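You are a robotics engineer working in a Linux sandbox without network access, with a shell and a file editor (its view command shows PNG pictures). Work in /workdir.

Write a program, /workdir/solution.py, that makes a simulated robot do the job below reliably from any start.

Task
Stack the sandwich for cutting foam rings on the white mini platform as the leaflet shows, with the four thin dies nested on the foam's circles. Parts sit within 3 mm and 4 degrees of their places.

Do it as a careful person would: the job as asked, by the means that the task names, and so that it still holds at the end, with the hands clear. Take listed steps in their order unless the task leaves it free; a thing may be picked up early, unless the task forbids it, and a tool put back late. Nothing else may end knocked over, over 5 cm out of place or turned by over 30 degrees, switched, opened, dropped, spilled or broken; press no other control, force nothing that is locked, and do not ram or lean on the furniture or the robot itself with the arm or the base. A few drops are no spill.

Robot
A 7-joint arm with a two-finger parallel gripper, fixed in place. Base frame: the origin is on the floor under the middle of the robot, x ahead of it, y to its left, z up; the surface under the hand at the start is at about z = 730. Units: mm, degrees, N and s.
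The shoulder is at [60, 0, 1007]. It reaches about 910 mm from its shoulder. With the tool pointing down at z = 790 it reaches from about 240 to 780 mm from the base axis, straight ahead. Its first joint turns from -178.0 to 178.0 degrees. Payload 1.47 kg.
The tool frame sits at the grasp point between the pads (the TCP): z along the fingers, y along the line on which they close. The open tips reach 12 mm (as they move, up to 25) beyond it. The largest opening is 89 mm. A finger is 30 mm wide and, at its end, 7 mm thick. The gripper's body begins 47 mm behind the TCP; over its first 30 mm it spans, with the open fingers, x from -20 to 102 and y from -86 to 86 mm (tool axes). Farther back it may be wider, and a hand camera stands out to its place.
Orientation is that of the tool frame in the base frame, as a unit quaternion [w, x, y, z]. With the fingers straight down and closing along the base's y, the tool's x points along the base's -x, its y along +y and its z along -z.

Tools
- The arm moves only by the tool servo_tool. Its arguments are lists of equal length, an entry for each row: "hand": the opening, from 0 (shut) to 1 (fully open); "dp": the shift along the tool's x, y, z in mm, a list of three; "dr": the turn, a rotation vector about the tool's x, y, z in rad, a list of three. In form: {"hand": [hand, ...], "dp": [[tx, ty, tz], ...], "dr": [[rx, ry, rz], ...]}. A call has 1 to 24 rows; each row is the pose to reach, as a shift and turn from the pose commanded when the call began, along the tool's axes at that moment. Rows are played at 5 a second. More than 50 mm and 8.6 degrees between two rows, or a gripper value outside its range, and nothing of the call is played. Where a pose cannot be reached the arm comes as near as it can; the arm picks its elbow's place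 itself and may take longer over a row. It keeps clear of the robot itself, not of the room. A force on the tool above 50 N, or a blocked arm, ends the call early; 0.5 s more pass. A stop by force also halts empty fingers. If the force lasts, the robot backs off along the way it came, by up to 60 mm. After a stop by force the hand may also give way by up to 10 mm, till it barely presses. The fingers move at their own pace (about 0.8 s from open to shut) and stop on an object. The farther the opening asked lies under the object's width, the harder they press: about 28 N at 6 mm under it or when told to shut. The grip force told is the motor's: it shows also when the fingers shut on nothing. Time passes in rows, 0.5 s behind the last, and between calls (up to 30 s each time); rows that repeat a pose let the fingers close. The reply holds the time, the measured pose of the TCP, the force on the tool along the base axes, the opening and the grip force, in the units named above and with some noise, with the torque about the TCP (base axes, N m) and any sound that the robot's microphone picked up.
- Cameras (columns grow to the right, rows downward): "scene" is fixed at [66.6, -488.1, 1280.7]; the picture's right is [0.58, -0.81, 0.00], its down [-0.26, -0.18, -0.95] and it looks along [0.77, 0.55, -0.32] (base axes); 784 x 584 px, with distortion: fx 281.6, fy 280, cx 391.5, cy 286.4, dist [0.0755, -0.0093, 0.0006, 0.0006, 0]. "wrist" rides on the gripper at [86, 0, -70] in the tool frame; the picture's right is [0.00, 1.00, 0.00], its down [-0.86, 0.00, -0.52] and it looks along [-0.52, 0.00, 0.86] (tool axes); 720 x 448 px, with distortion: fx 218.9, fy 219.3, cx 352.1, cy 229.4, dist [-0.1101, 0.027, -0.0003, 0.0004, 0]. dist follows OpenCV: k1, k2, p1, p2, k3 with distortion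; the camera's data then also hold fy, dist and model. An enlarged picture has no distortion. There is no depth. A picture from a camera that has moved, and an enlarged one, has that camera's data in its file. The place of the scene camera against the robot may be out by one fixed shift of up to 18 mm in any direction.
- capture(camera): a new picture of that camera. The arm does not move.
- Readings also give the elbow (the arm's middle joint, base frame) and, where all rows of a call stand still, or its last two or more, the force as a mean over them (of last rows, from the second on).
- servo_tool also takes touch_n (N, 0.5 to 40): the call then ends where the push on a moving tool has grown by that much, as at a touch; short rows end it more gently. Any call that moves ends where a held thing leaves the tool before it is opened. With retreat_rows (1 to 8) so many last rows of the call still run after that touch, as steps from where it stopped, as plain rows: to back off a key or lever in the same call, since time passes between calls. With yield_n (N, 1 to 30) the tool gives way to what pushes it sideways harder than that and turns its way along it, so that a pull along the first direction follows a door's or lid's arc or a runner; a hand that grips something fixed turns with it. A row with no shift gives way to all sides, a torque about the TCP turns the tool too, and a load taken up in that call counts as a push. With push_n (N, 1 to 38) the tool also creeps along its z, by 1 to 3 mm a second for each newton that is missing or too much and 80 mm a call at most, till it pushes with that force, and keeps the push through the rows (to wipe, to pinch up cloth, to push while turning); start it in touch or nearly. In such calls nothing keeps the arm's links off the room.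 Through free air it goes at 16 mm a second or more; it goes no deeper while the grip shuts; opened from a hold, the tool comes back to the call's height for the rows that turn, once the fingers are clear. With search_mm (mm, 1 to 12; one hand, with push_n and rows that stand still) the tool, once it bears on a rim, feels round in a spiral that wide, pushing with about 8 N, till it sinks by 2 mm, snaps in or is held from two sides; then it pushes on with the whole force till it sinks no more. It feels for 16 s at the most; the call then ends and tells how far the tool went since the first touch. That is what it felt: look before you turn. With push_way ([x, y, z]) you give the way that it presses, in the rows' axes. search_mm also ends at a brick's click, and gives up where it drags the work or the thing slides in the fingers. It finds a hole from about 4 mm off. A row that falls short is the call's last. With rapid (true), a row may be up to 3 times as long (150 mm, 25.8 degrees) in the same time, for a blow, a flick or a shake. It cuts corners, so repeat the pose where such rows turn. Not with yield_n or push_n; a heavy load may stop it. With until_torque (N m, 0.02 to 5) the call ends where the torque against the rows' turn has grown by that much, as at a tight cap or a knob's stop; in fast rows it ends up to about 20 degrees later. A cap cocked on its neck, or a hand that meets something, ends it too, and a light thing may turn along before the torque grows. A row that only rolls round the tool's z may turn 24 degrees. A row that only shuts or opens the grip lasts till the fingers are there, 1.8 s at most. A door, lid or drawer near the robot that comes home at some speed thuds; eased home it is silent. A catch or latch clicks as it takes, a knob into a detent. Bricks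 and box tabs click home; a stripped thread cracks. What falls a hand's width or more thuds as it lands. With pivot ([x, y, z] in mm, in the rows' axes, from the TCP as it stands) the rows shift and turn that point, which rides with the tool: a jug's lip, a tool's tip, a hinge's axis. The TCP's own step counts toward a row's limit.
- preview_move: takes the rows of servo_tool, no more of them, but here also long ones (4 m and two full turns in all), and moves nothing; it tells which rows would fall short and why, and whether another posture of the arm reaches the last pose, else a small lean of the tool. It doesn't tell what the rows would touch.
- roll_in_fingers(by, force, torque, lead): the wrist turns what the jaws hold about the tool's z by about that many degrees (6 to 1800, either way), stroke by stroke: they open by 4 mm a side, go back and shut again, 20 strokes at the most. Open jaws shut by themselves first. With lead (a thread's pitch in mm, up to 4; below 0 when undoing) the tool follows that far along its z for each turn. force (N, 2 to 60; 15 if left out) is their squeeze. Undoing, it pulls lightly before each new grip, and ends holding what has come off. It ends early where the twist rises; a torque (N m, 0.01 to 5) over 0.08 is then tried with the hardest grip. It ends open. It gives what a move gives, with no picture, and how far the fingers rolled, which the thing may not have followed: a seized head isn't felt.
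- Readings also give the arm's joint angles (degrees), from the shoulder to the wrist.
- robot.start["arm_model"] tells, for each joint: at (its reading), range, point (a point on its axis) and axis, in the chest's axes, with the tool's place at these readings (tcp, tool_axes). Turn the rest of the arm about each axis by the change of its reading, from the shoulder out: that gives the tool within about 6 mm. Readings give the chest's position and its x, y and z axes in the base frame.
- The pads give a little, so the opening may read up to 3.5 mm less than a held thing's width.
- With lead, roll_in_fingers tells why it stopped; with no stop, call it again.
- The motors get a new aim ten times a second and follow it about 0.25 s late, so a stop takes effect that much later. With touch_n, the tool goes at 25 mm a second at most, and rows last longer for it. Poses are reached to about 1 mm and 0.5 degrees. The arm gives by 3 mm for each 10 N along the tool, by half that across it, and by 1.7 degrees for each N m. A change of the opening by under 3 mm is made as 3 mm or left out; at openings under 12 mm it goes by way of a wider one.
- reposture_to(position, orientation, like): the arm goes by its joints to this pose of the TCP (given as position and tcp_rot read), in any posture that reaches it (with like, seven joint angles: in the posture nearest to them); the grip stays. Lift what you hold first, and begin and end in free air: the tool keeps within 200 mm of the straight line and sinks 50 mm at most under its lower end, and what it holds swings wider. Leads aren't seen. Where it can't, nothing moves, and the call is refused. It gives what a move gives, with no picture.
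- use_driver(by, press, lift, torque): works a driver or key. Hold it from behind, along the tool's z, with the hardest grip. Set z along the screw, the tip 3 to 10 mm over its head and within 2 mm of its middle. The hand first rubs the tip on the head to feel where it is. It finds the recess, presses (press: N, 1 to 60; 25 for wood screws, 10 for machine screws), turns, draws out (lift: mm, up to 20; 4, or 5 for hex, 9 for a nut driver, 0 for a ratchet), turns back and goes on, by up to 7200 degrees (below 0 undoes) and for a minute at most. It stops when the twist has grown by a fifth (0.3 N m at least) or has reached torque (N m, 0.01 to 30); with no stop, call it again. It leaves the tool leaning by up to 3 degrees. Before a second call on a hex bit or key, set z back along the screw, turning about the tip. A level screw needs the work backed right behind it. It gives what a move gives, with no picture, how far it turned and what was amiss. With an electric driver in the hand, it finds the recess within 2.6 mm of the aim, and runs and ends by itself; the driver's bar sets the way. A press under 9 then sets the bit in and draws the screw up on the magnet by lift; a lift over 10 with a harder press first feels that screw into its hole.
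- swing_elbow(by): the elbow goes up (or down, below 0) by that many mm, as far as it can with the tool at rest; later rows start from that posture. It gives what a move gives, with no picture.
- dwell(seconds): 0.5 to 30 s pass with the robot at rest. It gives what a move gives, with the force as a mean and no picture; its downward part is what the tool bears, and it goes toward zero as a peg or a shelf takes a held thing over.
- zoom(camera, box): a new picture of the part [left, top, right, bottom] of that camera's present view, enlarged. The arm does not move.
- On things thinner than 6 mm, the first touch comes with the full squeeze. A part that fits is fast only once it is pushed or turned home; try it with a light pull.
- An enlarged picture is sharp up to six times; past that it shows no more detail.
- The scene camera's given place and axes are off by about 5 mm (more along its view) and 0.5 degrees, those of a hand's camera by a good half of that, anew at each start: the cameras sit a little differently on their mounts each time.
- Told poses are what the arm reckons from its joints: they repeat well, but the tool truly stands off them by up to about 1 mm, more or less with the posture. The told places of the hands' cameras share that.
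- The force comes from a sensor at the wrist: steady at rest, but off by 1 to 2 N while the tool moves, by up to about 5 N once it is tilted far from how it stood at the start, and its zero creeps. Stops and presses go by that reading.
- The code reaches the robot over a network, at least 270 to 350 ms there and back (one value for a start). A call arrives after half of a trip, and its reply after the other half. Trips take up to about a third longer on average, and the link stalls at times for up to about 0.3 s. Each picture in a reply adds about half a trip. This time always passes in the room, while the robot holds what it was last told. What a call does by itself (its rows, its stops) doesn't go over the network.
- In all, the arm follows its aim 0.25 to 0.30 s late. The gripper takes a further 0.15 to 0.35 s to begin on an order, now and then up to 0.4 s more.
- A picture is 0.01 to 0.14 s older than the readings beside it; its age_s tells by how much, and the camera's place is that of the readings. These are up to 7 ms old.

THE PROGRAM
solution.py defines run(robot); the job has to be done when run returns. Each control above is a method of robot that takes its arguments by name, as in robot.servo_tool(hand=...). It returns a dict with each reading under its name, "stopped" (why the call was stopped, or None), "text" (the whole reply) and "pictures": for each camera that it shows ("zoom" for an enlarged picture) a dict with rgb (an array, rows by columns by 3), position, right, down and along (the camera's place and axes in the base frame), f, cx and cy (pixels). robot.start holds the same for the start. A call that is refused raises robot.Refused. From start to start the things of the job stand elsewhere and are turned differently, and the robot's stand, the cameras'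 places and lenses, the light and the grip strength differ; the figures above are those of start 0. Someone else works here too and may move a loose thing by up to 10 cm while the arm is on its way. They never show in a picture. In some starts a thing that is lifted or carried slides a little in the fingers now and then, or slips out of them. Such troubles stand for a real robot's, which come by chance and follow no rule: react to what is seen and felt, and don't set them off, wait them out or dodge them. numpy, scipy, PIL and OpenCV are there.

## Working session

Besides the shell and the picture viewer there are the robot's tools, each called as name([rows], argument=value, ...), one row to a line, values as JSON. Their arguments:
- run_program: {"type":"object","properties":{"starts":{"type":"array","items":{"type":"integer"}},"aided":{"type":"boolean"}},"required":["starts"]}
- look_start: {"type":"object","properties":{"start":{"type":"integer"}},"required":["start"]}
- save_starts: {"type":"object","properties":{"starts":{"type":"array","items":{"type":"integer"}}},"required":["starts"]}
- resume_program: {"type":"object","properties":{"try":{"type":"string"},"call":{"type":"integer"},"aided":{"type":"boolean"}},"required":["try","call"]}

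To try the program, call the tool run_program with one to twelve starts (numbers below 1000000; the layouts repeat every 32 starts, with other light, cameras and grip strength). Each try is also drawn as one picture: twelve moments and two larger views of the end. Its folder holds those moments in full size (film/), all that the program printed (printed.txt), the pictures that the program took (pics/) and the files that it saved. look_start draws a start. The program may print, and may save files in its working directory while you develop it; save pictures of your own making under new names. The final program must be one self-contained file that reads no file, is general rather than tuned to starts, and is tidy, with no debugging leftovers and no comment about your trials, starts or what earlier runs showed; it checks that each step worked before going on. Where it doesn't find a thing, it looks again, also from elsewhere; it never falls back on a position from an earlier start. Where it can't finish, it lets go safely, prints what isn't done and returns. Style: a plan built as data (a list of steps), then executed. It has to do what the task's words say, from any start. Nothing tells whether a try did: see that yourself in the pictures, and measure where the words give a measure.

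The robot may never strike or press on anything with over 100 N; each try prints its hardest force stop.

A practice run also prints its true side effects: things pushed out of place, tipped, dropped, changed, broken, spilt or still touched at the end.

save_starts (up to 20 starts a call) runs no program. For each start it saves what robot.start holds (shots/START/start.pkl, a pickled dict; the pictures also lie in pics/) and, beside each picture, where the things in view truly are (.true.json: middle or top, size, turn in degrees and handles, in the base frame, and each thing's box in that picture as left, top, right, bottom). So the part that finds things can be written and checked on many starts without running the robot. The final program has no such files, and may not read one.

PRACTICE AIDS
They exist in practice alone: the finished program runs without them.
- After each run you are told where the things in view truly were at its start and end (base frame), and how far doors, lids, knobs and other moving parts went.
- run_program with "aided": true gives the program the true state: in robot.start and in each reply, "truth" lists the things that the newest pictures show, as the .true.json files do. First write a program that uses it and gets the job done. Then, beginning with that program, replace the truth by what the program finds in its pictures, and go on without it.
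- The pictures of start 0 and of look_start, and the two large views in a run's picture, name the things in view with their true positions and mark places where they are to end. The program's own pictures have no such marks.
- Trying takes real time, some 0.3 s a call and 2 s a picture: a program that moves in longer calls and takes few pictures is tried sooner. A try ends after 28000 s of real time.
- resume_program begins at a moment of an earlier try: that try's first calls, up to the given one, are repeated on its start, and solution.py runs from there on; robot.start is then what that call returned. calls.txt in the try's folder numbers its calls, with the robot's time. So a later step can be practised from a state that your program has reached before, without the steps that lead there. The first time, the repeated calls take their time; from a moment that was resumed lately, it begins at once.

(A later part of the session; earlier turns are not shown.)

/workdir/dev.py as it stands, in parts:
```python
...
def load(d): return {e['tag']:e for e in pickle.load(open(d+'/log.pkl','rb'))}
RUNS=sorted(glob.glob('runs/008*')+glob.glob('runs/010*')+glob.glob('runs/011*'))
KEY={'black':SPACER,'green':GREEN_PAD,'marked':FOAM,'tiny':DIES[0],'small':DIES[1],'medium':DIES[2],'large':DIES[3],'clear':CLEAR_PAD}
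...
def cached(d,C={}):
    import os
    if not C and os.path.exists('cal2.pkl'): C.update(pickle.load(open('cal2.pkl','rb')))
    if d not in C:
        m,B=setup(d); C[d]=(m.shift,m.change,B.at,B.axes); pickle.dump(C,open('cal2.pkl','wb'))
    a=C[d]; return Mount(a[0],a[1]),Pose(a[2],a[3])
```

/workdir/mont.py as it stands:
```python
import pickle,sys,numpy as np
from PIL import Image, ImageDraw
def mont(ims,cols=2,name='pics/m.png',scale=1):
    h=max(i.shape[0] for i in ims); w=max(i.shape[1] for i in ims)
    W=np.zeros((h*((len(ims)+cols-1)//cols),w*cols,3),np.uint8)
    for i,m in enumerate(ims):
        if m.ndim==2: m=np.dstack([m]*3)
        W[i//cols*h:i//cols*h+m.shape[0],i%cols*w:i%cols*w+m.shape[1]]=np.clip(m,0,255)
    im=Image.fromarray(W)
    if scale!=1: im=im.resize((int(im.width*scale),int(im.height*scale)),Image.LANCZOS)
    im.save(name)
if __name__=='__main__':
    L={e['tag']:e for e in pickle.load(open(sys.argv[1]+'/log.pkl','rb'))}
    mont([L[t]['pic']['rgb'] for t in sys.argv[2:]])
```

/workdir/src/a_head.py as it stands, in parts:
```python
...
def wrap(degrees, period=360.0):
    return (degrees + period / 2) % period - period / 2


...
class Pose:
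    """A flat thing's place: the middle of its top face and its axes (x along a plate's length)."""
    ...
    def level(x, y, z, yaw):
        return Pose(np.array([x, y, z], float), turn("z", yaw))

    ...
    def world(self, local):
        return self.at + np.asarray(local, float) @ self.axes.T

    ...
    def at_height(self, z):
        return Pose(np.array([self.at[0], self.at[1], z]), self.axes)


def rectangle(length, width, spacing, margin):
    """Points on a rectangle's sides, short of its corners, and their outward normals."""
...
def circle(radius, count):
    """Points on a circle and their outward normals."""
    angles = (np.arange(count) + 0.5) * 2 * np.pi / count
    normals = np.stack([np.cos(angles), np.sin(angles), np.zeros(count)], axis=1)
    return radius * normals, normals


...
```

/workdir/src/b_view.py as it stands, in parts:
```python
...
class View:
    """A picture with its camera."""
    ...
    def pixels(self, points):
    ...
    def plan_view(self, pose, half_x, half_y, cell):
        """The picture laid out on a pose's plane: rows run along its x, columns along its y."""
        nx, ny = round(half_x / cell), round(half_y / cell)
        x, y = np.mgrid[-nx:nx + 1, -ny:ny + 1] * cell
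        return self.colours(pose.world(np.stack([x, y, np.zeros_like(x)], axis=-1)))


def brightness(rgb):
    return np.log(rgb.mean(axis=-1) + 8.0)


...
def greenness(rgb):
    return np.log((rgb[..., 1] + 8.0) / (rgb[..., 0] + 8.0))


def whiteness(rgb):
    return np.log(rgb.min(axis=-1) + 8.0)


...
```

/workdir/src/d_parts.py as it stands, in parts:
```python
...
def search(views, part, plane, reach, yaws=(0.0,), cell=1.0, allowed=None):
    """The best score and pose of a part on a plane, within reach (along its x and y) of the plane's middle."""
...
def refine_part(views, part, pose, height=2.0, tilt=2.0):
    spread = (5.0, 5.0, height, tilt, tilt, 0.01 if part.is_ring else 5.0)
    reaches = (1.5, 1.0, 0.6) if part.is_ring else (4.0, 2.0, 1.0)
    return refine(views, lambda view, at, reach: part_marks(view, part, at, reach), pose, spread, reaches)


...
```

```bash
cd /workdir && cat src/c_board.py src/d_parts.py dev.py t3.py
```

```text
# ---------------------------------------------------------------- the board and the camera's mount

def side_scores(falls_x, falls_y, half_x, half_y):
    """Mean outward fall along each of a rectangle's four sides, for every place of its middle."""
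    scores = []
    for axis, falls, half, span in ((0, falls_x, half_x, half_y), (1, falls_y, half_y, half_x)):
        length = 2 * round(0.9 * span) + 1
        for sign in (-1, 1):
            mean = cv2.blur(np.nan_to_num(falls(sign)), (length, 1) if axis == 0 else (1, length))
            scores.append(np.nan_to_num(shifted(mean, sign * round(half), axis)))
    return np.array(scores)


def find_board(view):
    """The board's rough pose, its x pointing away from the robot, or None."""
    cell, half = 6.0, 1100.0
    best_score, best = 0.0, None
    for yaw in np.arange(0.0, 180.0, 2.0):
        plane = Pose.level(350.0, 0.0, TABLE_Z + BOARD[2], yaw)
        rgb = view.plan_view(plane, half, half, cell)
        cool = np.where(rgb.mean(axis=-1) > 45.0, -warmth(rgb), np.nan)
        falls = [np.tanh(drop(cool, 2, axis) / 0.25) for axis in (0, 1)]
        sides = side_scores(lambda s: s * falls[0], lambda s: s * falls[1], BOARD[0] / 2 / cell, BOARD[1] / 2 / cell)
        score = (sides[0] + sides[1] + 0.5 * (sides[2] + sides[3]) + np.minimum(sides[0], sides[1])) / 4
        place = np.unravel_index(np.argmax(score), score.shape)
        if score[place] > best_score:
            at = plane.world([*(np.array(place) - score.shape[0] // 2) * cell, 0.0])
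            best_score = score[place]
            best = Pose.level(*at, yaw if plane.axes[:, 0] @ at > 0 else yaw - 180.0)
    DEBUG['board_score'] = best_score
    return best if best_score > 0.45 else None


def board_marks(view, board, reach, with_grid):
    outline = rectangle(BOARD[0], BOARD[1], 12.0, 10.0)
    if not with_grid:
        return match(view, board, *outline, lambda rgb: -drop(warmth(rgb), 4, 1), reach, 0.12, 3.0)

    def printed_line(rgb):
        light = brightness(rgb)
        plain = np.abs(drop(light, 6, 1)) + np.abs(drop(warmth(rgb), 6, 1)) < 0.08
        return np.where(plain, light - 0.5 * (shifted(light, -4, 1) + shifted(light, 4, 1)), 0.0)
    return match(view, board, *grid_lines(GRID_PITCH / 2), printed_line, reach, 0.015, 3.0)


def told_shift(pictures, tool_places):
    """The fixed level shift that makes the told camera places ride rigidly on the tool."""
    cameras = [told_camera(picture) for picture in pictures]
    terms = np.vstack([np.hstack([np.eye(3)[:, :2], camera.axes]) for camera in cameras])
    gaps = np.concatenate([place - camera.at for camera, place in zip(cameras, tool_places)])
    return np.append(np.linalg.lstsq(terms, gaps, rcond=None)[0][:2], 0.0)


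def calibrate(pictures, shift, board):
    """The mount and the board's pose that agree best with pictures from several tool poses, or None."""
    spread = np.array([6.0, 6.0, 8.0, 0.4, 0.4, 0.4, 50.0, 50.0, 3.0, 10.0])
    values = np.zeros(10)

    def unpack(v):
        return Mount(shift, v[:6]), board.moved(np.array([v[6], v[7], v[8], 0.0, 0.0, v[9]]))

    def misses(v):
        mount, pose = unpack(v)
        return np.concatenate([m.misses(mount.camera(picture), pose) for picture, m in zip(pictures, marks)])

    for reach, with_grid, scale in ((30.0, False, 4.0), (10.0, False, 2.0), (5.0, True, 1.0), (2.0, True, 0.6)):
        mount, pose = unpack(values)
        marks = [board_marks(View(picture, mount), pose, reach, with_grid) for picture in pictures]
        values = solve(misses, values, spread, scale)
    agreed = np.sum(np.abs(misses(values)) < 1.0)
    return unpack(values) if agreed > 100 * len(pictures) else None


# ---------------------------------------------------------------- finding the parts

CHANNELS = {"black": lambda rgb: -brightness(rgb), "green": greenness, "white": whiteness, "copper": warmth}
CONTRASTS = {"black": 0.3, "green": 0.08, "white": 0.15, "copper": 0.2, "clear": 0.025}


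def wall_shade(rgb, axis, gaps):
    """A clear plate shows by its walls: bands that are darker than both their sides."""
    dark = -brightness(rgb)
    return np.fmax.reduce([ridge(dark, gap, axis) for gap in gaps])


def plate_scores(view, part, plane, half_x, half_y, cell):
    """How well each of a plate's four sides shows, for every place of its middle on the plane."""
    if part.look == "clear":
        plane = plane.moved(np.array([0.0, 0.0, -part.thickness / 2, 0.0, 0.0, 0.0]))
    rgb = cv2.GaussianBlur(view.plan_view(plane, half_x, half_y, cell), (3, 3), 0.7)
    contrast = CONTRASTS[part.look]
    if part.look == "clear":
        gaps = [max(1, round(width / cell)) for width in (1.5, 3.0)]
        shade = [np.tanh(np.maximum(wall_shade(cv2.blur(rgb, size), axis, gaps), 0.0) / contrast)
                 for axis, size in ((0, (7, 1)), (1, (1, 7)))]
        falls = [lambda sign, s=s: s for s in shade]
    else:
        steps = [np.tanh(drop(CHANNELS[part.look](rgb), 2, axis) / contrast) for axis in (0, 1)]
        falls = [lambda sign, s=s: sign * s for s in steps]
    return side_scores(*falls, PLATE[0] / 2 / cell, PLATE[1] / 2 / cell)


def ring_scores(view, part, plane, half_x, half_y, cell):
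    """How well each quarter of a ring shows, for every place of its middle on the plane."""
    warm = cv2.GaussianBlur(warmth(view.plan_view(plane, half_x, half_y, cell)), (3, 3), 0.7)
    size = warm.shape[::-1]

    def seen_from(offset):
        move = np.array([[1.0, 0.0, -offset[1] / cell], [0.0, 1.0, -offset[0] / cell]])
        return cv2.warpAffine(warm, move, size, borderValue=np.nan)
    quarters = np.zeros((4,) + warm.shape, np.float32)
    for k, (point, normal) in enumerate(zip(*circle((part.width - RING_WALL) / 2, 24))):
        sides = np.maximum(seen_from(point - RING_WALL * normal), seen_from(point + RING_WALL * normal))
        quarters[k // 6] += np.nan_to_num(np.tanh((seen_from(point) - sides) / CONTRASTS["copper"])) / 6
    return quarters


def has_colour(view, part, pose):
    """Whether the middle of a plate has the part's colour, set against the things around it."""
    if part.look in ("clear", "copper"):
        return True
    inside = np.nanmedian(view.plan_view(pose, 50.0, 22.0, 4.0), axis=(0, 1))
    around = np.nanpercentile(view.plan_view(pose, 70.0, 50.0, 4.0)[:, [0, 1, 2, -3, -2, -1]], 65, axis=(0, 1))
    lighter, greener = (channel(inside) - channel(around) for channel in (brightness, greenness))
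    return {"black": lighter < -0.4, "green": greener > 0.06, "white": lighter > 0.05 and greener < 0.06}[part.look]


def search(views, part, plane, reach, yaws=(0.0,), cell=1.0, allowed=None):
    """The best score and pose of a part on a plane, within reach (along its x and y) of the plane's middle."""
    scores_of = ring_scores if part.is_ring else plate_scores
    rim = np.array([part.width] * 2 if part.is_ring else PLATE) / 2 + 8.0
    candidates = []
    for yaw in (0.0,) if part.is_ring else yaws:
        turned = plane.moved(np.array([0.0, 0.0, 0.0, 0.0, 0.0, yaw]))
        half = np.abs(turn("z", yaw)[:2, :2]) @ reach + rim
        sides = np.mean([scores_of(view, part, turned, *half, cell) for view in views], axis=0)
        score = 0.7 * sides.mean(axis=0) + 0.3 * sides.min(axis=0)
        for _ in range(4):
            place = np.array(np.unravel_index(np.argmax(score), score.shape))
            at = turned.world([*(place - np.array(score.shape) // 2) * cell, 0.0])
            candidates.append((float(score.max()), Pose(at, turned.axes)))
            cv2.circle(score, (int(place[1]), int(place[0])), round(10.0 / cell), -1.0, -1)
    for score, pose in sorted(candidates, key=lambda candidate: -candidate[0]):
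        if (np.all(np.abs(plane.local(pose.at)[:2]) <= np.add(reach, 2.0)) and (allowed is None or allowed(pose))
                and score > 0.1 and has_colour(views[0], part, pose)):
            return score, pose
    return 0.0, None


def part_marks(view, part, pose, reach):
    """The part's outline as this camera sees it, matched in the picture."""
    if part.is_ring:
        outer, inner = circle(part.width / 2, 72), circle(part.width / 2 - RING_WALL, 72)
        points, normals = np.vstack([outer[0], inner[0]]), np.vstack([outer[1], -inner[1]])
    else:
        points, normals = rectangle(*PLATE, 2.5, 6.0)
    contrast = CONTRASTS[part.look]
    if part.look == "clear":
        return match(view, pose, points - UP * part.thickness / 2, normals,
                     lambda rgb: wall_shade(rgb, 1, (4, 8, 14)), reach, 0.5 * contrast, 1.5)
    if part.look != "white":
        wall_shows = np.sum((pose.local(view.camera.at) - points) * normals, axis=1) > 0
        points = points - np.outer(wall_shows, UP) * part.thickness
    return match(view, pose, points, normals, lambda rgb: drop(CHANNELS[part.look](rgb), 3, 1),
                 reach, 0.5 * contrast, 0.2 if part.is_ring else 1.0)


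def print_marks(view, pose, covered, reach):
    """The foam's cross and those of its circles that no die covers yet, matched in the picture."""
    arm = np.array([-3.5, -2.5, -1.5, 1.5, 2.5, 3.5])
    shapes = [(np.outer(arm, np.eye(3)[k]), np.tile(np.eye(3)[1 - k], (len(arm), 1))) for k in (0, 1)]
    shapes += [circle(die.width / 2, 72) for die in DIES[covered:]]

    def printed_line(rgb):
        light, warm = brightness(rgb), warmth(rgb)
        plain = (np.abs(drop(light, 7, 1)) < 0.15) & (np.abs(drop(warm, 7, 1)) < 0.1) & (ridge(warm, 7, 1) < 0.15)
        return np.where(plain, 0.5 * (shifted(light, -5, 1) + shifted(light, 5, 1)) - light, 0.0)
    return match(view, pose, *(np.vstack(half) for half in zip(*shapes)), printed_line, reach, 0.04, 0.2)


def refine(views, marks_of, pose, spread, reaches):
    """Fit a pose to the edges that marks_of(view, pose, reach) matches; also the share of them that agree."""
    spread, change = np.array(spread, float), np.zeros(6)

    def misses(values):
        return np.concatenate([m.misses(view.camera, pose.moved(values)) for view, m in zip(views, marks)])

    for reach in reaches:
        marks = [marks_of(view, pose.moved(change), reach) for view in views]
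        pixel = np.linalg.norm(pose.at - views[0].camera.at) / views[0].picture["f"]
        change = solve(misses, change, spread, max(0.6, 0.2 * reach / pixel))
    agreeing = np.abs(misses(change)) < max(1.0, 0.35 / pixel)
    return pose.moved(change), agreeing.sum() / sum(len(m.found) for m in marks)


def refine_part(views, part, pose, height=2.0, tilt=2.0):
    spread = (5.0, 5.0, height, tilt, tilt, 0.01 if part.is_ring else 5.0)
    reaches = (1.5, 1.0, 0.6) if part.is_ring else (4.0, 2.0, 1.0)
    return refine(views, lambda view, at, reach: part_marks(view, part, at, reach), pose, spread, reaches)


def refine_print(view, pose, covered):
    return refine([view], lambda v, at, reach: print_marks(v, at, covered, reach), pose,
                  (2.0, 2.0, 0.5, 0.05, 0.05, 0.05), (2.4, 1.0, 0.5))


def find_platform(view, board):
    """The white plate with a teal guide at each corner, or None."""
    def between_guides(pose):
        corners = [[x * (PLATE[0] / 2 + 1.0), y * (PLATE[1] / 2 + 1.0), 12.0] for x in (-1, 1) for y in (-1, 1)]
        patches = [warmth(view.plan_view(Pose(pose.world(corner), pose.axes), 9.0, 9.0, 1.0)) for corner in corners]
        mat = np.nanmedian(warmth(view.plan_view(board, 100.0, 300.0, 10.0)))
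        return sum(np.mean(patch < mat - 0.3) > 0.1 for patch in patches) >= 3
    plane = board.at_height(board.at[2] + PLATFORM.thickness)
    return search([view], PLATFORM, plane, np.array(BOARD[:2]) / 2, allowed=between_guides)[1]


import pickle,glob,json,sys,time,warnings
src=''.join(open(f).read() for f in sorted(glob.glob('/workdir/src/*.py')))
DEBUG={}
exec(compile(src,'all.py','exec'))
from mont import mont
np.set_printoptions(precision=2,suppress=True,linewidth=170)
def load(d): return {e['tag']:e for e in pickle.load(open(d+'/log.pkl','rb'))}
RUNS=sorted(glob.glob('runs/008*')+glob.glob('runs/010*')+glob.glob('runs/011*'))
KEY={'black':SPACER,'green':GREEN_PAD,'marked':FOAM,'tiny':DIES[0],'small':DIES[1],'medium':DIES[2],'large':DIES[3],'clear':CLEAR_PAD}
def setup(d):
    L=load(d)
    tags=['start']+[f'cal{i}' for i in range(5)]
    sh=told_shift([L[t]['pic'] for t in tags],[np.array(L[t]['position']) for t in tags])
    b=find_board(View(L['cal0']['pic'],Mount.as_told()))
    m,B=calibrate([L[t]['pic'] for t in tags[1:]],sh,b)
    return m,B
def cached(d,C={}):
    import os
    if not C and os.path.exists('cal2.pkl'): C.update(pickle.load(open('cal2.pkl','rb')))
    if d not in C:
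        m,B=setup(d); C[d]=(m.shift,m.change,B.at,B.axes); pickle.dump(C,open('cal2.pkl','wb'))
    a=C[d]; return Mount(a[0],a[1]),Pose(a[2],a[3])
from dev import *
for d in RUNS:
    L=load(d); m,B=cached(d); T=L['cal4']['truth']; t0=time.time()
    v0=View(L['cal0']['pic'],m)
    p=find_platform(v0,B); p,q=refine_part([View(L[f'cal{i}']['pic'],m) for i in (4,1,2)],PLATFORM,p,1,.05)
    s=f"{d[5:]} plat {B.local(p.at)} {p.yaw-B.yaw:.1f} q{q:.2f} err {(p.at-T['white']['centre'])[:2]}"
    for k,part in KEY.items():
        sc,pose=search([v0],part,B.at_height(B.at[2]+9+part.thickness),np.array([120,370.]),allowed=lambda x:np.linalg.norm(x.at-p.at)>30)
        s+=f" | {sc:.2f} "+('none' if pose is None else f"{np.linalg.norm((pose.at-L['large_look']['truth'][k]['centre'] if k not in T else pose.at-T[k]['centre'])[:2]):.0f}")
    print(s,round(time.time()-t0,1))
```

```bash
cd /workdir && cat lib.py head.py body_aided.py mont.py
```

```text
import math
import numpy as np
from scipy.spatial.transform import Rotation

FULL_OPENING = 88.9
FINGER_HALF_WIDTH = 15.2

def rot_of(q):
    return Rotation.from_quat([q[1], q[2], q[3], q[0]]).as_matrix()
def quat_of(R):
    q = Rotation.from_matrix(R).as_quat(); return [q[3], q[0], q[1], q[2]]
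def turn(axis, deg):
    return Rotation.from_euler(axis, deg, degrees=True).as_matrix()
def down(yaw, lean=0.0):
    return turn('z', yaw) @ np.diag([1.0, -1.0, -1.0]) @ turn('y', lean)
def tip_reach(op): return math.sqrt(55**2-(op/2-9)**2)-30.09
SH=np.array([60,0,1007.])
def stretch(p,R):
    w=np.array(p)-247*R[:,2]-SH
    al=w@R[:,2]; ac=np.linalg.norm(w-al*R[:,2])
    return math.hypot(al,ac-76)

def project(pic, P):
    d = np.asarray(P, float) - pic['position']
    x, y = d @ pic['right'] / (d @ pic['along']), d @ pic['down'] / (d @ pic['along'])
    if 'dist' in pic:
        k1, k2, p1, p2, k3 = pic['dist']; r2 = x*x + y*y; g = 1 + k1*r2 + k2*r2*r2 + k3*r2**3
        x, y = x*g + 2*p1*x*y + p2*(r2 + 2*x*x), y*g + p1*(r2 + 2*y*y) + 2*p2*x*y
    return np.stack([pic['cx'] + pic['f']*x, pic['cy'] + pic.get('fy', pic['f'])*y], -1)

class Arm:
    def __init__(s, robot):
        s.r = robot
        s.last = robot.start
        s.sync()
        s.opening = FULL_OPENING
    def sync(s):
        s.p = np.array(s.last['position'], float); s.R = rot_of(s.last['tcp_rot'])
    def repost(s, p, R, like=None):
        kw = {} if like is None else dict(like=like)
        s.last = s.r.reposture_to(position=list(map(float,p)), orientation=quat_of(R), **kw); s.sync(); return s.last
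    def go(s, p, R=None, opening=None, step=30, ang=6, hold=0, **kw):
        R = s.R if R is None else R
        s.opening = s.opening if opening is None else opening
        hand = min(1,s.opening/FULL_OPENING)
        p = np.array(p, float)
        while True:
            d = s.R.T @ (p - s.p)
            rv = Rotation.from_matrix(s.R.T @ R).as_rotvec()
            n = max(1, math.ceil(np.linalg.norm(d) / step), math.ceil(np.degrees(np.linalg.norm(rv)) / ang))
            m = min(n, 24 - hold)
            fr = [(i + 1) / n for i in range(m)]
            fr += [fr[-1]] * hold
            s.last = s.r.servo_tool(hand=[hand] * len(fr), dp=[(d * f).tolist() for f in fr], dr=[(rv * f).tolist() for f in fr], **kw)
            s.p = s.p + s.R @ d * fr[-1]
            s.R = s.R @ Rotation.from_rotvec(rv * fr[-1]).as_matrix()
            if s.last['stopped'] or np.linalg.norm(s.p - s.last['position']) > 4:
                if 'as much as was asked' not in (s.last['stopped'] or ''): print('SHORT', p.round(1), s.last['position'], s.last['gripper_width'], s.last['clock'], s.last['stopped'], s.last.get('sound'))
                s.sync()
                return s.last
            if m == n: return s.last
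import pickle
LOG=[]
def snap(a,tag,P=None,half=None):
    if P is None:
        r=a.r.capture(camera='wrist'); pic=r['pictures']['wrist']
    else:
        s=a.r.start; w=dict(s['pictures']['wrist']); R0=rot_of(s['tcp_rot']); R=rot_of(a.last['tcp_rot'])
        w['position']=a.last['position']+R@R0.T@(w['position']-s['position'])
        for k in('right','down','along'): w[k]=R@R0.T@w[k]
        u,v=project(w,P)
        r=a.r.zoom(camera='wrist',box=[int(max(0,u-half)),int(max(0,v-half*.622)),int(min(720,u+half)),int(min(448,v+half*.622))]); pic=r['pictures']['zoom']
    T={t['name'].split()[0]:t for t in r.get('truth',[])}
    TR.update(T)
    LOG.append(dict(tag=tag,pic=pic,position=a.last['position'],tcp_rot=a.last['tcp_rot'],width=a.last['gripper_width'],truth=dict(TR),keys=list(r)))
    return T
TR={}
def brief(t): return (t['centre'],t['yaw'],t['tilt'],t['foot_top_z']) if t else None
def tcp_for(c,ztip,R,w,d):
    lean=math.degrees(math.asin(R[2,0])); th=math.radians(lean)
    corner=np.array([-FINGER_HALF_WIDTH,0,tip_reach(w)])
    h=R[:,0]*[1,1,0]; h/=np.linalg.norm(h)
    off=FINGER_HALF_WIDTH if lean<1 else min(FINGER_HALF_WIDTH,0.5*(d+.5)*(1/math.tan(th)-math.tan(th)))
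    return np.array([c[0],c[1],ztip])-off*h-R@corner
def run(robot):
    try: job(robot)
    finally: pickle.dump(LOG,open('log.pkl','wb'))
import pickle, builtins
OUT=open('out.txt','w')
def say(*a): builtins.print(*a,file=OUT,flush=True)
LOG=[]
def snap(a,tag,P=None,half=None):
    if P is None:
        r=a.r.capture(camera='wrist'); pic=r['pictures']['wrist']
    else:
        s=a.r.start; w=dict(s['pictures']['wrist']); R0=rot_of(s['tcp_rot']); R=rot_of(a.last['tcp_rot'])
        w['position']=a.last['position']+R@R0.T@(w['position']-s['position'])
        for k in('right','down','along'): w[k]=R@R0.T@w[k]
        u,v=project(w,P)
        r=a.r.zoom(camera='wrist',box=[int(max(0,u-half)),int(max(0,v-half*.622)),int(min(720,u+half)),int(min(448,v+half*.622))]); pic=r['pictures']['zoom']
    T={t['name'].split()[0]:t for t in r.get('truth',[])}
    TR.update(T)
    LOG.append(dict(tag=tag,pic=pic,position=a.last['position'],tcp_rot=a.last['tcp_rot'],width=a.last['gripper_width'],truth=dict(TR),keys=list(r)))
    return T
TR={}
def brief(t): return (t['centre'],t['yaw'],t['tilt'],t['foot_top_z']) if t else None
def tcp_for(c,ztip,R,w,d):
    lean=math.degrees(math.asin(R[2,0])); th=math.radians(lean)
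    corner=np.array([-FINGER_HALF_WIDTH,0,tip_reach(w)])
    h=R[:,0]*[1,1,0]; h/=np.linalg.norm(h)
    off=FINGER_HALF_WIDTH if lean<1 else min(FINGER_HALF_WIDTH,0.5*(d+.5)*(1/math.tan(th)-math.tan(th)))
    return np.array([c[0],c[1],ztip])-off*h-R@corner
def run(robot):
    try: job(robot)
    finally: pickle.dump(LOG,open('log.pkl','wb'))
def job(robot):
    a = Arm(robot)
    for t in robot.start['truth']: TR[t['name'].split()[0]]=t
    LOG.append(dict(tag='start',pic=robot.start['pictures']['wrist'],scene=robot.start['pictures']['scene'],position=a.last['position'],tcp_rot=a.last['tcp_rot'],truth=dict(TR)))
    Y=TR['black']['yaw']+90; u=turn('z',Y)[:,0]; v=turn('z',Y)[:,1]
    C=np.array(TR['black']['centre'])+125*v; C[2]=0
    P=C-120*u+[0,0,1000]; hd=math.degrees(math.atan2(P[1],P[0]-60))
    a.repost(P, down(Y), like=[hd,0,0,110,0,65,hd-Y])
    a.go(C-20*u+[0,0,960],down(Y,15)); snap(a,'cal0')
    for i,(dy,ln,z) in enumerate(((50,0,850),(-50,0,850),(0,28,840),(0,0,820))):
        a.go(C+[0,0,z],down(Y+dy,ln)); snap(a,f'cal{i+1}')
    z=757
    for key,w,th in (('black',58,1),('green',58,3),('marked',58,2),('tiny',19,0),('small',30,0),('medium',41,0),('large',52,1),('clear',58,3)):
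        d=6.0
        c=np.array(TR[key]['centre']); c0=c
        for lean in (0,10,14,18,22,26,30):
            R=down(Y,lean)
            if stretch(tcp_for(c,790,R,w,d),R)<636: break
        a.go(tcp_for(c,795,R,w,d),R,opening=w+24)
        snap(a,key+'_look'); snap(a,key+'_lookz',[c[0],c[1],757],90 if w<58 else 170)
        c=np.array(TR[key]['centre']); Yp=TR[key]['yaw']+90 if w==58 else Y
        if np.abs(c-c0).max()>1.5 and key!='tiny': print('MOVED',key,c-c0,Yp-Y)
        say('==',key,'lean',lean,'moved',c-c0,Yp-Y,a.last['joint angles'])
        R=down(Yp,lean); op=w+12
        a.go(tcp_for(c,765,R,w,d),R,opening=op)
        r=a.go(tcp_for(c,740,R,w,d),step=1.5,touch_n=2.5)
        zb=r['position'][2]+(R@[-FINGER_HALF_WIDTH,0,tip_reach(op)])[2]
        a.go(tcp_for(c,zb+9-d,R,w,d),hold=1)
        zt=a.last['position'][2]+(R@[-FINGER_HALF_WIDTH,0,tip_reach(w)])[2]
        r=a.go(a.p,opening=w-{'marked':4,'black':1.0}.get(key,2),hold=4); say('  board',round(zb,1),'depth',round(756-zt,1),'grip',r['gripper_width'],r['finger_force'])
        a.go(tcp_for(c,785,R,w,d),step=10)
        T=snap(a,key+'_lift'); say('  lift',(TR[key]['centre']-c)[:2],brief(T.get(key))[1:] if key in T else None,a.last['gripper_width'],a.last['finger_force'])
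        R=down(Y,lean)
        r=a.go(tcp_for(C,785,R,w,d),R)
        if r['stopped']: 
            snap(a,key+'_lost'); print('  LOST',brief(TR[key])); a.go(a.p+[0,0,60]); snap(a,key+'_lost2'); z+=0; continue
        a.go(tcp_for(C,770 if w==58 else z+3,R,w,d),step=6)
        snap(a,key+'_hover'); snap(a,key+'_hoverz',[C[0],C[1],z+3],90 if w<58 else 170)
        say('  hover',(TR[key]['centre']-C).round(1)[:2],brief(TR[key])[1:],'tip',round(a.last['position'][2]+(R@[-FINGER_HALF_WIDTH,0,tip_reach(w)])[2],1),a.last['gripper_width'],a.last['finger_force'])
        r=a.go(tcp_for(C,z-3,R,w,d),step=1,touch_n=2); say('  down',r['stopped'] and 'touch',round(r['position'][2]+(R@[-FINGER_HALF_WIDTH,0,tip_reach(w)])[2]-z,1))
        a.go(a.p,opening=w+10,hold=3)
        a.go(tcp_for(C,790,R,w,d),step=15,opening=w+10)
        a.go(a.p,opening=88)
        snap(a,key+'_placed'); snap(a,key+'_placedz',[C[0],C[1],z+3],70 if w<58 else 170)
        if np.abs((TR[key]['centre']-C)[:2]).max()>3: print('OFF',key,TR[key]['centre']-C)
        say('  placed',(TR[key]['centre']-C).round(1)[:2],brief(TR[key])[1:])
        z+=th
import pickle,sys,numpy as np
from PIL import Image, ImageDraw
def mont(ims,cols=2,name='pics/m.png',scale=1):
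    h=max(i.shape[0] for i in ims); w=max(i.shape[1] for i in ims)
    W=np.zeros((h*((len(ims)+cols-1)//cols),w*cols,3),np.uint8)
    for i,m in enumerate(ims):
        if m.ndim==2: m=np.dstack([m]*3)
        W[i//cols*h:i//cols*h+m.shape[0],i%cols*w:i%cols*w+m.shape[1]]=np.clip(m,0,255)
    im=Image.fromarray(W)
    if scale!=1: im=im.resize((int(im.width*scale),int(im.height*scale)),Image.LANCZOS)
    im.save(name)
if __name__=='__main__':
    L={e['tag']:e for e in pickle.load(open(sys.argv[1]+'/log.pkl','rb'))}
    mont([L[t]['pic']['rgb'] for t in sys.argv[2:]])
```

View /workdir/start0/pics/000_scene.png

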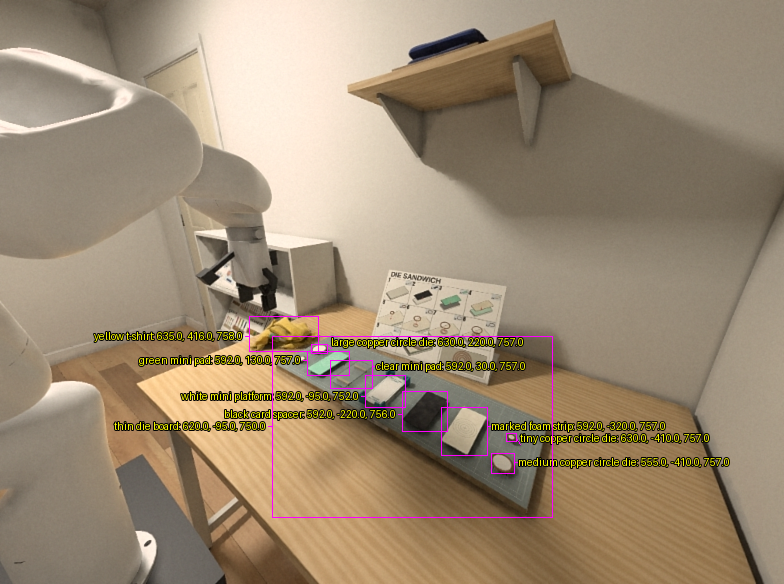

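```bash
cd /workdir && python mont.py runs/010_start2 cal0 cal1 cal3 cal4
```

```text
(no output)
```

View /workdir/pics/m.png

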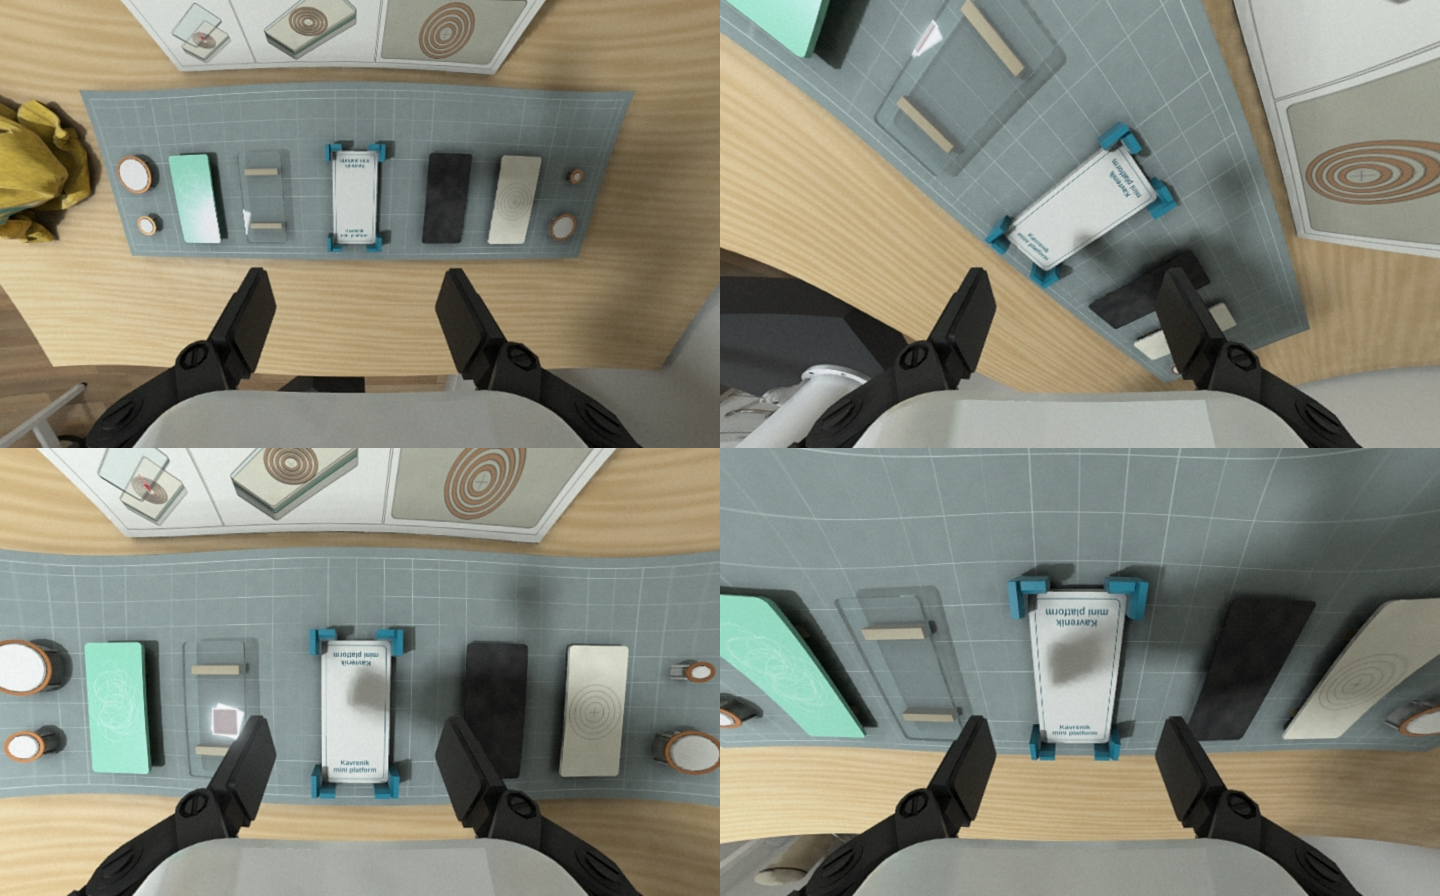

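```bash
cd /workdir && cat > t4.py <<'EOF'
from dev import *
ims=[]
for d in RUNS[:8:2]:
    L=load(d); m,B=cached(d)
    for tag in ('cal0','cal3'):
        v=View(L[tag]['pic'],m)
        pl=B.at_height(B.at[2]+12)
        rgb=v.plan_view(pl,120,370,1.0)
        ims.append(np.nan_to_num(rgb)[::-1,::-1]); ims.append(np.nan_to_num(128+300*greenness(rgb))[::-1,::-1])
mont(ims[:12],2)
EOF
python t4.py
```

```text
(no output)
```

View /workdir/pics/m.png

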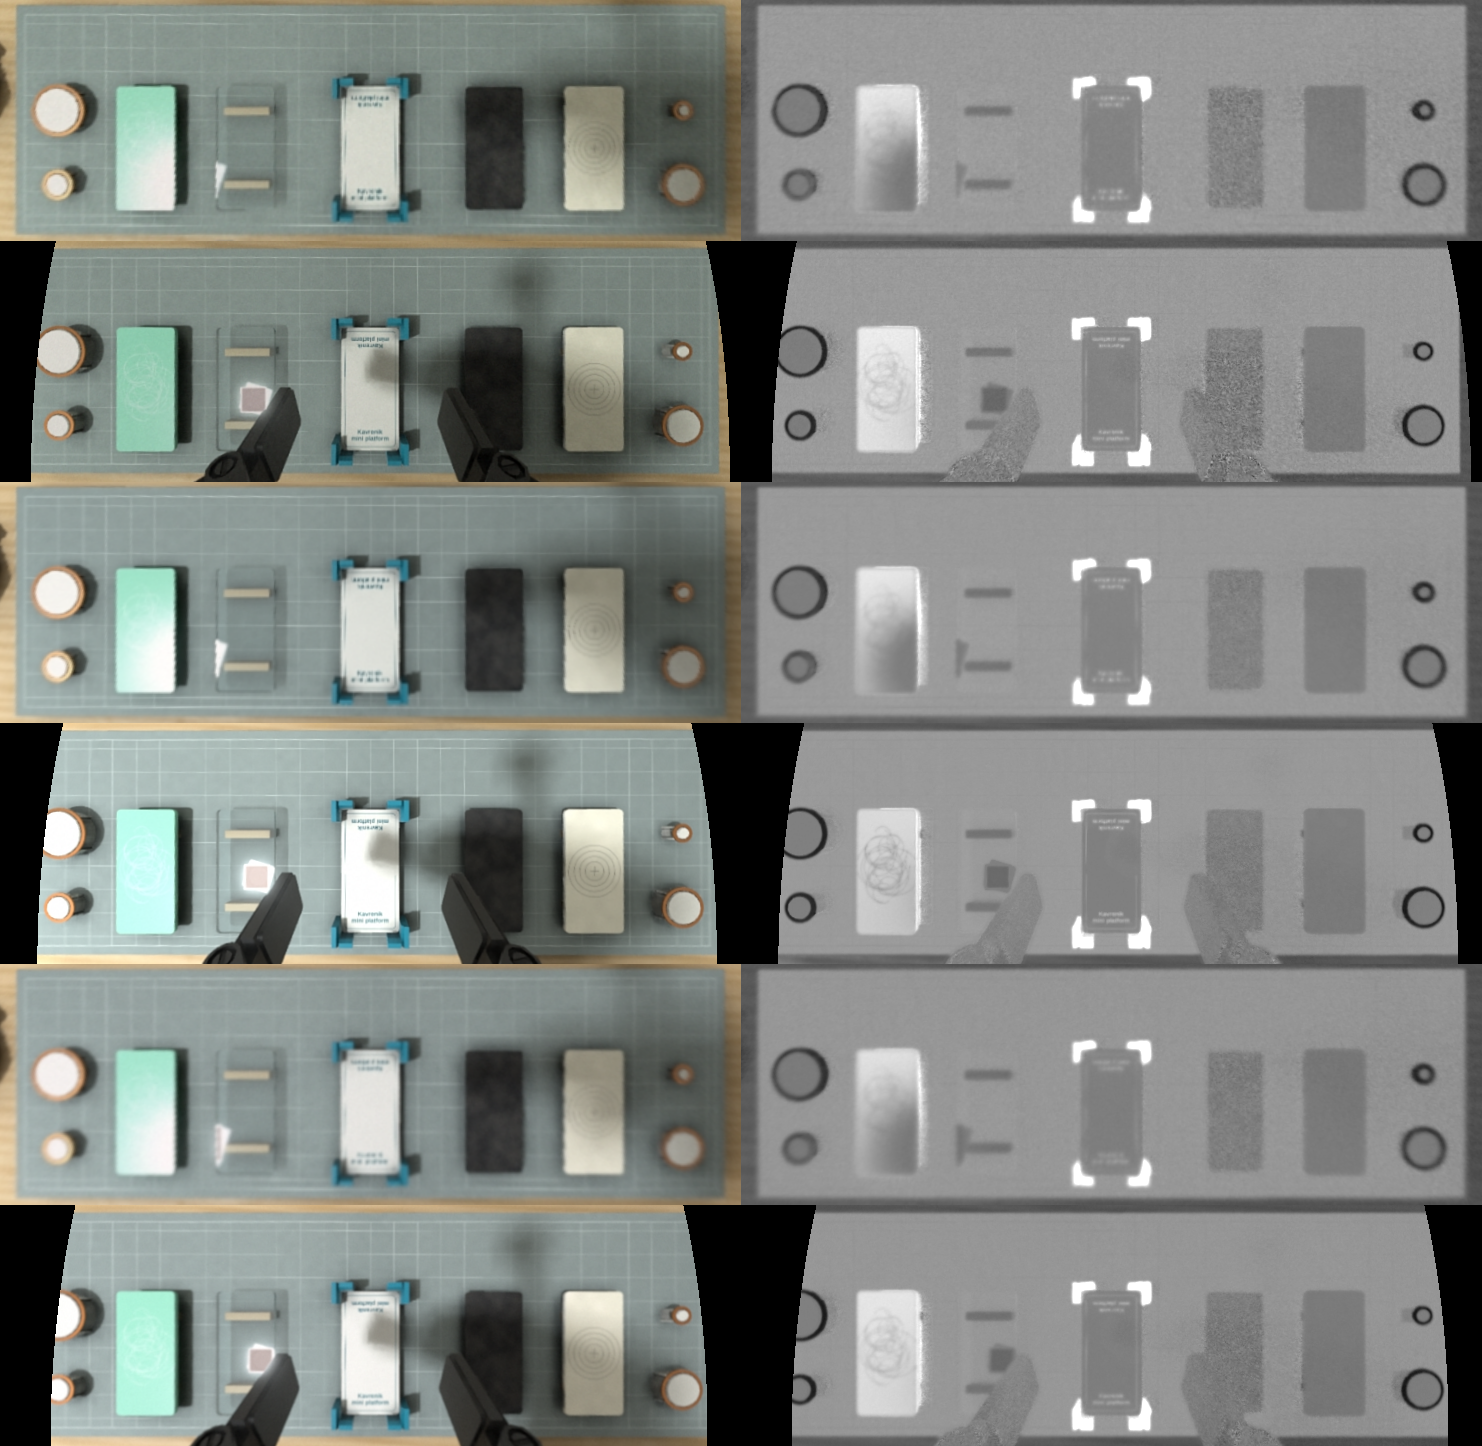

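```bash
cd /workdir && python - <<'EOF'
import re
s=open('src/d_parts.py').read()
s=s.replace('CHANNELS = {"black": lambda rgb: -brightness(rgb), "green": greenness, "white": whiteness, "copper": warmth}',
 'CHANNELS = {"black": lambda rgb: -brightness(rgb), "green": green_light, "white": whiteness, "copper": warmth}')
s=s.replace('"green": 0.08','"green": 0.15')
old=s[s.index('    inside = np.nanmedian'):s.index('def search')]
new='''    inside = view.plan_view(pose, 50.0, 22.0, 4.0)
    around = view.plan_view(pose, 70.0, 50.0, 4.0)[:, [0, 1, 2, -3, -2, -1]]
    lighter = np.nanmedian(brightness(inside)) - np.nanmedian(brightness(around))
    green = np.nanpercentile(greenness(inside), 75) > 0.17
    return {"black": lighter < -0.3, "green": lighter > 0.0 and green, "white": lighter > 0.0 and not green}[part.look]


'''
s=s.replace(old,new)
open('src/d_parts.py','w').write(s)
s=open('src/b_view.py').read()
s=s.replace('''def whiteness(rgb):''','''def green_light(rgb):
    return np.log(rgb[..., 1] + 8.0)


def whiteness(rgb):''')
open('src/b_view.py','w').write(s)
EOF
cat > t5.py <<'EOF'
from dev import *
from collections import defaultdict
S=defaultdict(list)
for d in RUNS:
    L=load(d); m,B=cached(d)
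    for k,part in KEY.items():
        if k+'_lookz' not in L: continue
        e=L[k+'_lookz']; T=e['truth'][k]; c=np.array(T['centre'])
        v=View(e['pic'],m); t0=time.time()
        guess=Pose(np.array([c[0]+3,c[1]-4,B.at[2]+9+part.thickness]),B.axes)
        sc,pose=search([v],part,guess,np.array([20.,20]),yaws=np.arange(-12,12.1,2),cell=1.0 if not part.is_ring else .5)
        if pose is None: print(d,k,'none'); continue
        p,q=refine_part([v],part,pose,1.0,1.0)
        err=(p.at-c)@B.axes
        g=np.nanpercentile(greenness(v.plan_view(p,50,22,4)),75)
        S[k].append([sc,q,*err,wrap(p.yaw-T['yaw']-90,180) if not part.is_ring else 0,p.tilt,g,time.time()-t0])
for k,a in S.items():
    a=np.array(a); print(k,len(a),'  sc q ex ey ez yaw tilt g t\n min',a.min(0),'\n max',a.max(0))
EOF
python t5.py 2>&1 | tail -40; python t3.py 2>&1 | cut -c1-14,60-
```

```text
black 18   sc q ex ey ez yaw tilt g t
 min [ 0.7   0.71  3.01 -2.38  1.45 -0.63  2.08 -0.01  0.06] 
 max [0.85 0.75 5.86 0.37 9.34 0.85 2.48 0.13 0.09]
green 18   sc q ex ey ez yaw tilt g t
 min [ 0.96  0.99 -1.05 -0.81  1.92 -0.17  0.11  0.32  0.04] 
 max [0.98 1.   0.4  0.2  3.75 0.38 0.33 0.47 0.07]
marked 18   sc q ex ey ez yaw tilt g t
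 min [ 1.    1.   -0.66 -0.76  0.85 -0.18  0.05 -0.03  0.08] 
 max [1.   1.   1.13 0.64 2.91 0.37 0.21 0.09 0.1 ]
tiny 18   sc q ex ey ez yaw tilt g t
 min [ 1.    0.92 -1.91 -0.81 -1.63  0.    0.12  0.06  0.03] 
 max [1.   1.   0.1  0.34 0.65 0.   0.89 0.19 0.03]
small 18   sc q ex ey ez yaw tilt g t
 min [ 1.    0.93 -1.68 -1.36 -1.09  0.    0.09  0.07  0.03] 
 max [ 1.    1.   -0.17  0.15  0.84  0.    0.52  0.19  0.05]
medium 18   sc q ex ey ez yaw tilt g t
 min [ 1.    0.88 -1.3  -0.84 -0.69  0.    0.05  0.06  0.03] 
 max [1.   1.   0.49 0.24 1.39 0.   0.54 0.19 0.05]
large 18   sc q ex ey ez yaw tilt g t
 min [ 1.    0.91 -1.06 -1.21 -0.76  0.    0.04  0.06  0.04] 
 max [1.   1.   0.11 0.32 1.54 0.   0.52 0.19 0.05]
clear 18   sc q ex ey ez yaw tilt g t
 min [ 0.35  0.42 -1.53 -6.86 -1.6  -1.9   1.11  0.07  0.06] 
 max [ 0.49  0.88  6.1  -0.29  9.85  0.82  3.94  0.2   0.09]
008_start0 pla 0.32] | 0.96 0 | 0.99 1 | 1.00 2 | 0.64 1 | 0.23 3 | 0.72 1 | 0.52 2 | 0.49 0 0.8
008_start1 pla4 -0.14] | 0.97 0 | 0.99 1 | 1.00 0 | 0.74 1 | 0.33 1 | 0.76 1 | 0.65 1 | 0.72 1 0.8
008_start4 pla6  0.12] | 0.95 0 | 0.99 1 | 1.00 0 | 0.74 0 | 0.29 1 | 0.72 0 | 0.61 1 | 0.64 0 0.7
008_start5 pla0.27] | 0.95 1 | 0.99 0 | 0.99 1 | 0.66 1 | 0.31 2 | 0.65 1 | 0.61 2 | 0.36 30 0.7
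010_start10 pl2 0.22] | 0.92 0 | 0.96 0 | 0.99 1 | 0.61 0 | 0.27 1 | 0.44 0 | 0.49 1 | 0.52 1 0.7
010_start11 pl4  -0.46] | 0.93 1 | 0.98 1 | 0.99 1 | 0.67 1 | 0.31 2 | 0.55 2 | 0.48 2 | 0.54 2 0.6
010_start12 pl71  0.02] | 0.96 0 | 0.00 none | 1.00 1 | 0.79 1 | 0.13 4 | 0.73 1 | 0.53 3 | 0.63 1 0.6
010_start13 pl8 0.57] | 0.97 0 | 0.99 1 | 1.00 2 | 0.74 1 | 0.48 1 | 0.81 1 | 0.70 1 | 0.00 none 0.7
010_start2 pla0.51] | 0.96 1 | 0.99 1 | 1.00 1 | 0.69 0 | 0.37 2 | 0.72 0 | 0.66 2 | 0.64 2 0.6
010_start3 pla 0.24] | 0.97 0 | 0.99 0 | 1.00 1 | 0.70 0 | 0.36 1 | 0.72 0 | 0.58 1 | 0.00 none 0.7
010_start6 pla0.34] | 0.95 1 | 0.98 1 | 0.99 1 | 0.68 1 | 0.33 1 | 0.55 1 | 0.54 1 | 0.37 415 0.7
010_start7 pla 0.34] | 0.96 1 | 0.99 1 | 1.00 0 | 0.69 1 | 0.50 2 | 0.73 1 | 0.74 2 | 0.70 0 0.7
010_start8 pla 0.02] | 0.93 1 | 0.98 1 | 1.00 0 | 0.63 0 | 0.40 1 | 0.52 0 | 0.55 1 | 0.51 1 0.7
010_start9 pla 0.25] | 0.96 0 | 0.99 1 | 1.00 0 | 0.80 0 | 0.32 3 | 0.82 0 | 0.69 2 | 0.72 2 0.6
011_start1 pla4 -0.14] | 0.97 0 | 0.99 1 | 1.00 0 | 0.74 1 | 0.33 1 | 0.76 1 | 0.65 1 | 0.72 1 0.6
011_start10 pl 0.08] | 0.93 0 | 0.96 1 | 0.99 1 | 0.60 1 | 0.25 0 | 0.48 0 | 0.45 1 | 0.52 1 0.6
011_start3 pla 0.14] | 0.97 0 | 0.99 0 | 1.00 1 | 0.72 0 | 0.37 1 | 0.73 0 | 0.59 1 | 0.00 none 0.6
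011_start8 pla 0.07] | 0.93 1 | 0.98 1 | 1.00 0 | 0.68 0 | 0.41 1 | 0.55 0 | 0.53 1 | 0.34 345 0.6
```

```bash
cd /workdir && cat >> dev.py <<'EOF'
def outline(part):
    if part.is_ring: return np.vstack([circle(part.width/2,72)[0],circle(part.width/2-RING_WALL,72)[0]])
    return rectangle(*PLATE,2.5,0.)[0]
def draw(v,items,gain=1):
    im=np.clip(v.picture['rgb']*float(gain),0,255).astype(np.uint8).copy()
    for pts,col in items:
        for u in v.pixels(pts):
            if np.all(np.abs(u)<3000): cv2.circle(im,(int(round(u[0]*16)),int(round(u[1]*16))),12,col,-1,cv2.LINE_AA,4)
    return im
def true_pose(T,part,B=None):
    return Pose.level(*T['centre'][:2],T['centre'][2]+part.thickness/2,T['yaw']+90)
EOF
cat > t6.py <<'EOF'
from dev import *
ims=[]
for d in RUNS[4:7]:
    L=load(d); m,B=cached(d)
    for k in ('black','clear'):
        part=KEY[k]
        e=L[k+'_lookz']; T=e['truth'][k]; c=np.array(T['centre'])
        v=View(e['pic'],m)
        guess=Pose(np.array([c[0]+3,c[1]-4,B.at[2]+9+part.thickness]),B.axes)
        sc,pose=search([v],part,guess,np.array([20.,20]),yaws=np.arange(-12,12.1,2),cell=1.0)
        p,q=refine_part([v],part,pose,1.0,1.0)
        ims.append(draw(v,[(p.world(outline(part)),(255,0,0)),(true_pose(T,part).world(outline(part)),(255,255,0))],1.3))
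mont(ims,2)
EOF
python t6.py
```

```text
(no output)
```

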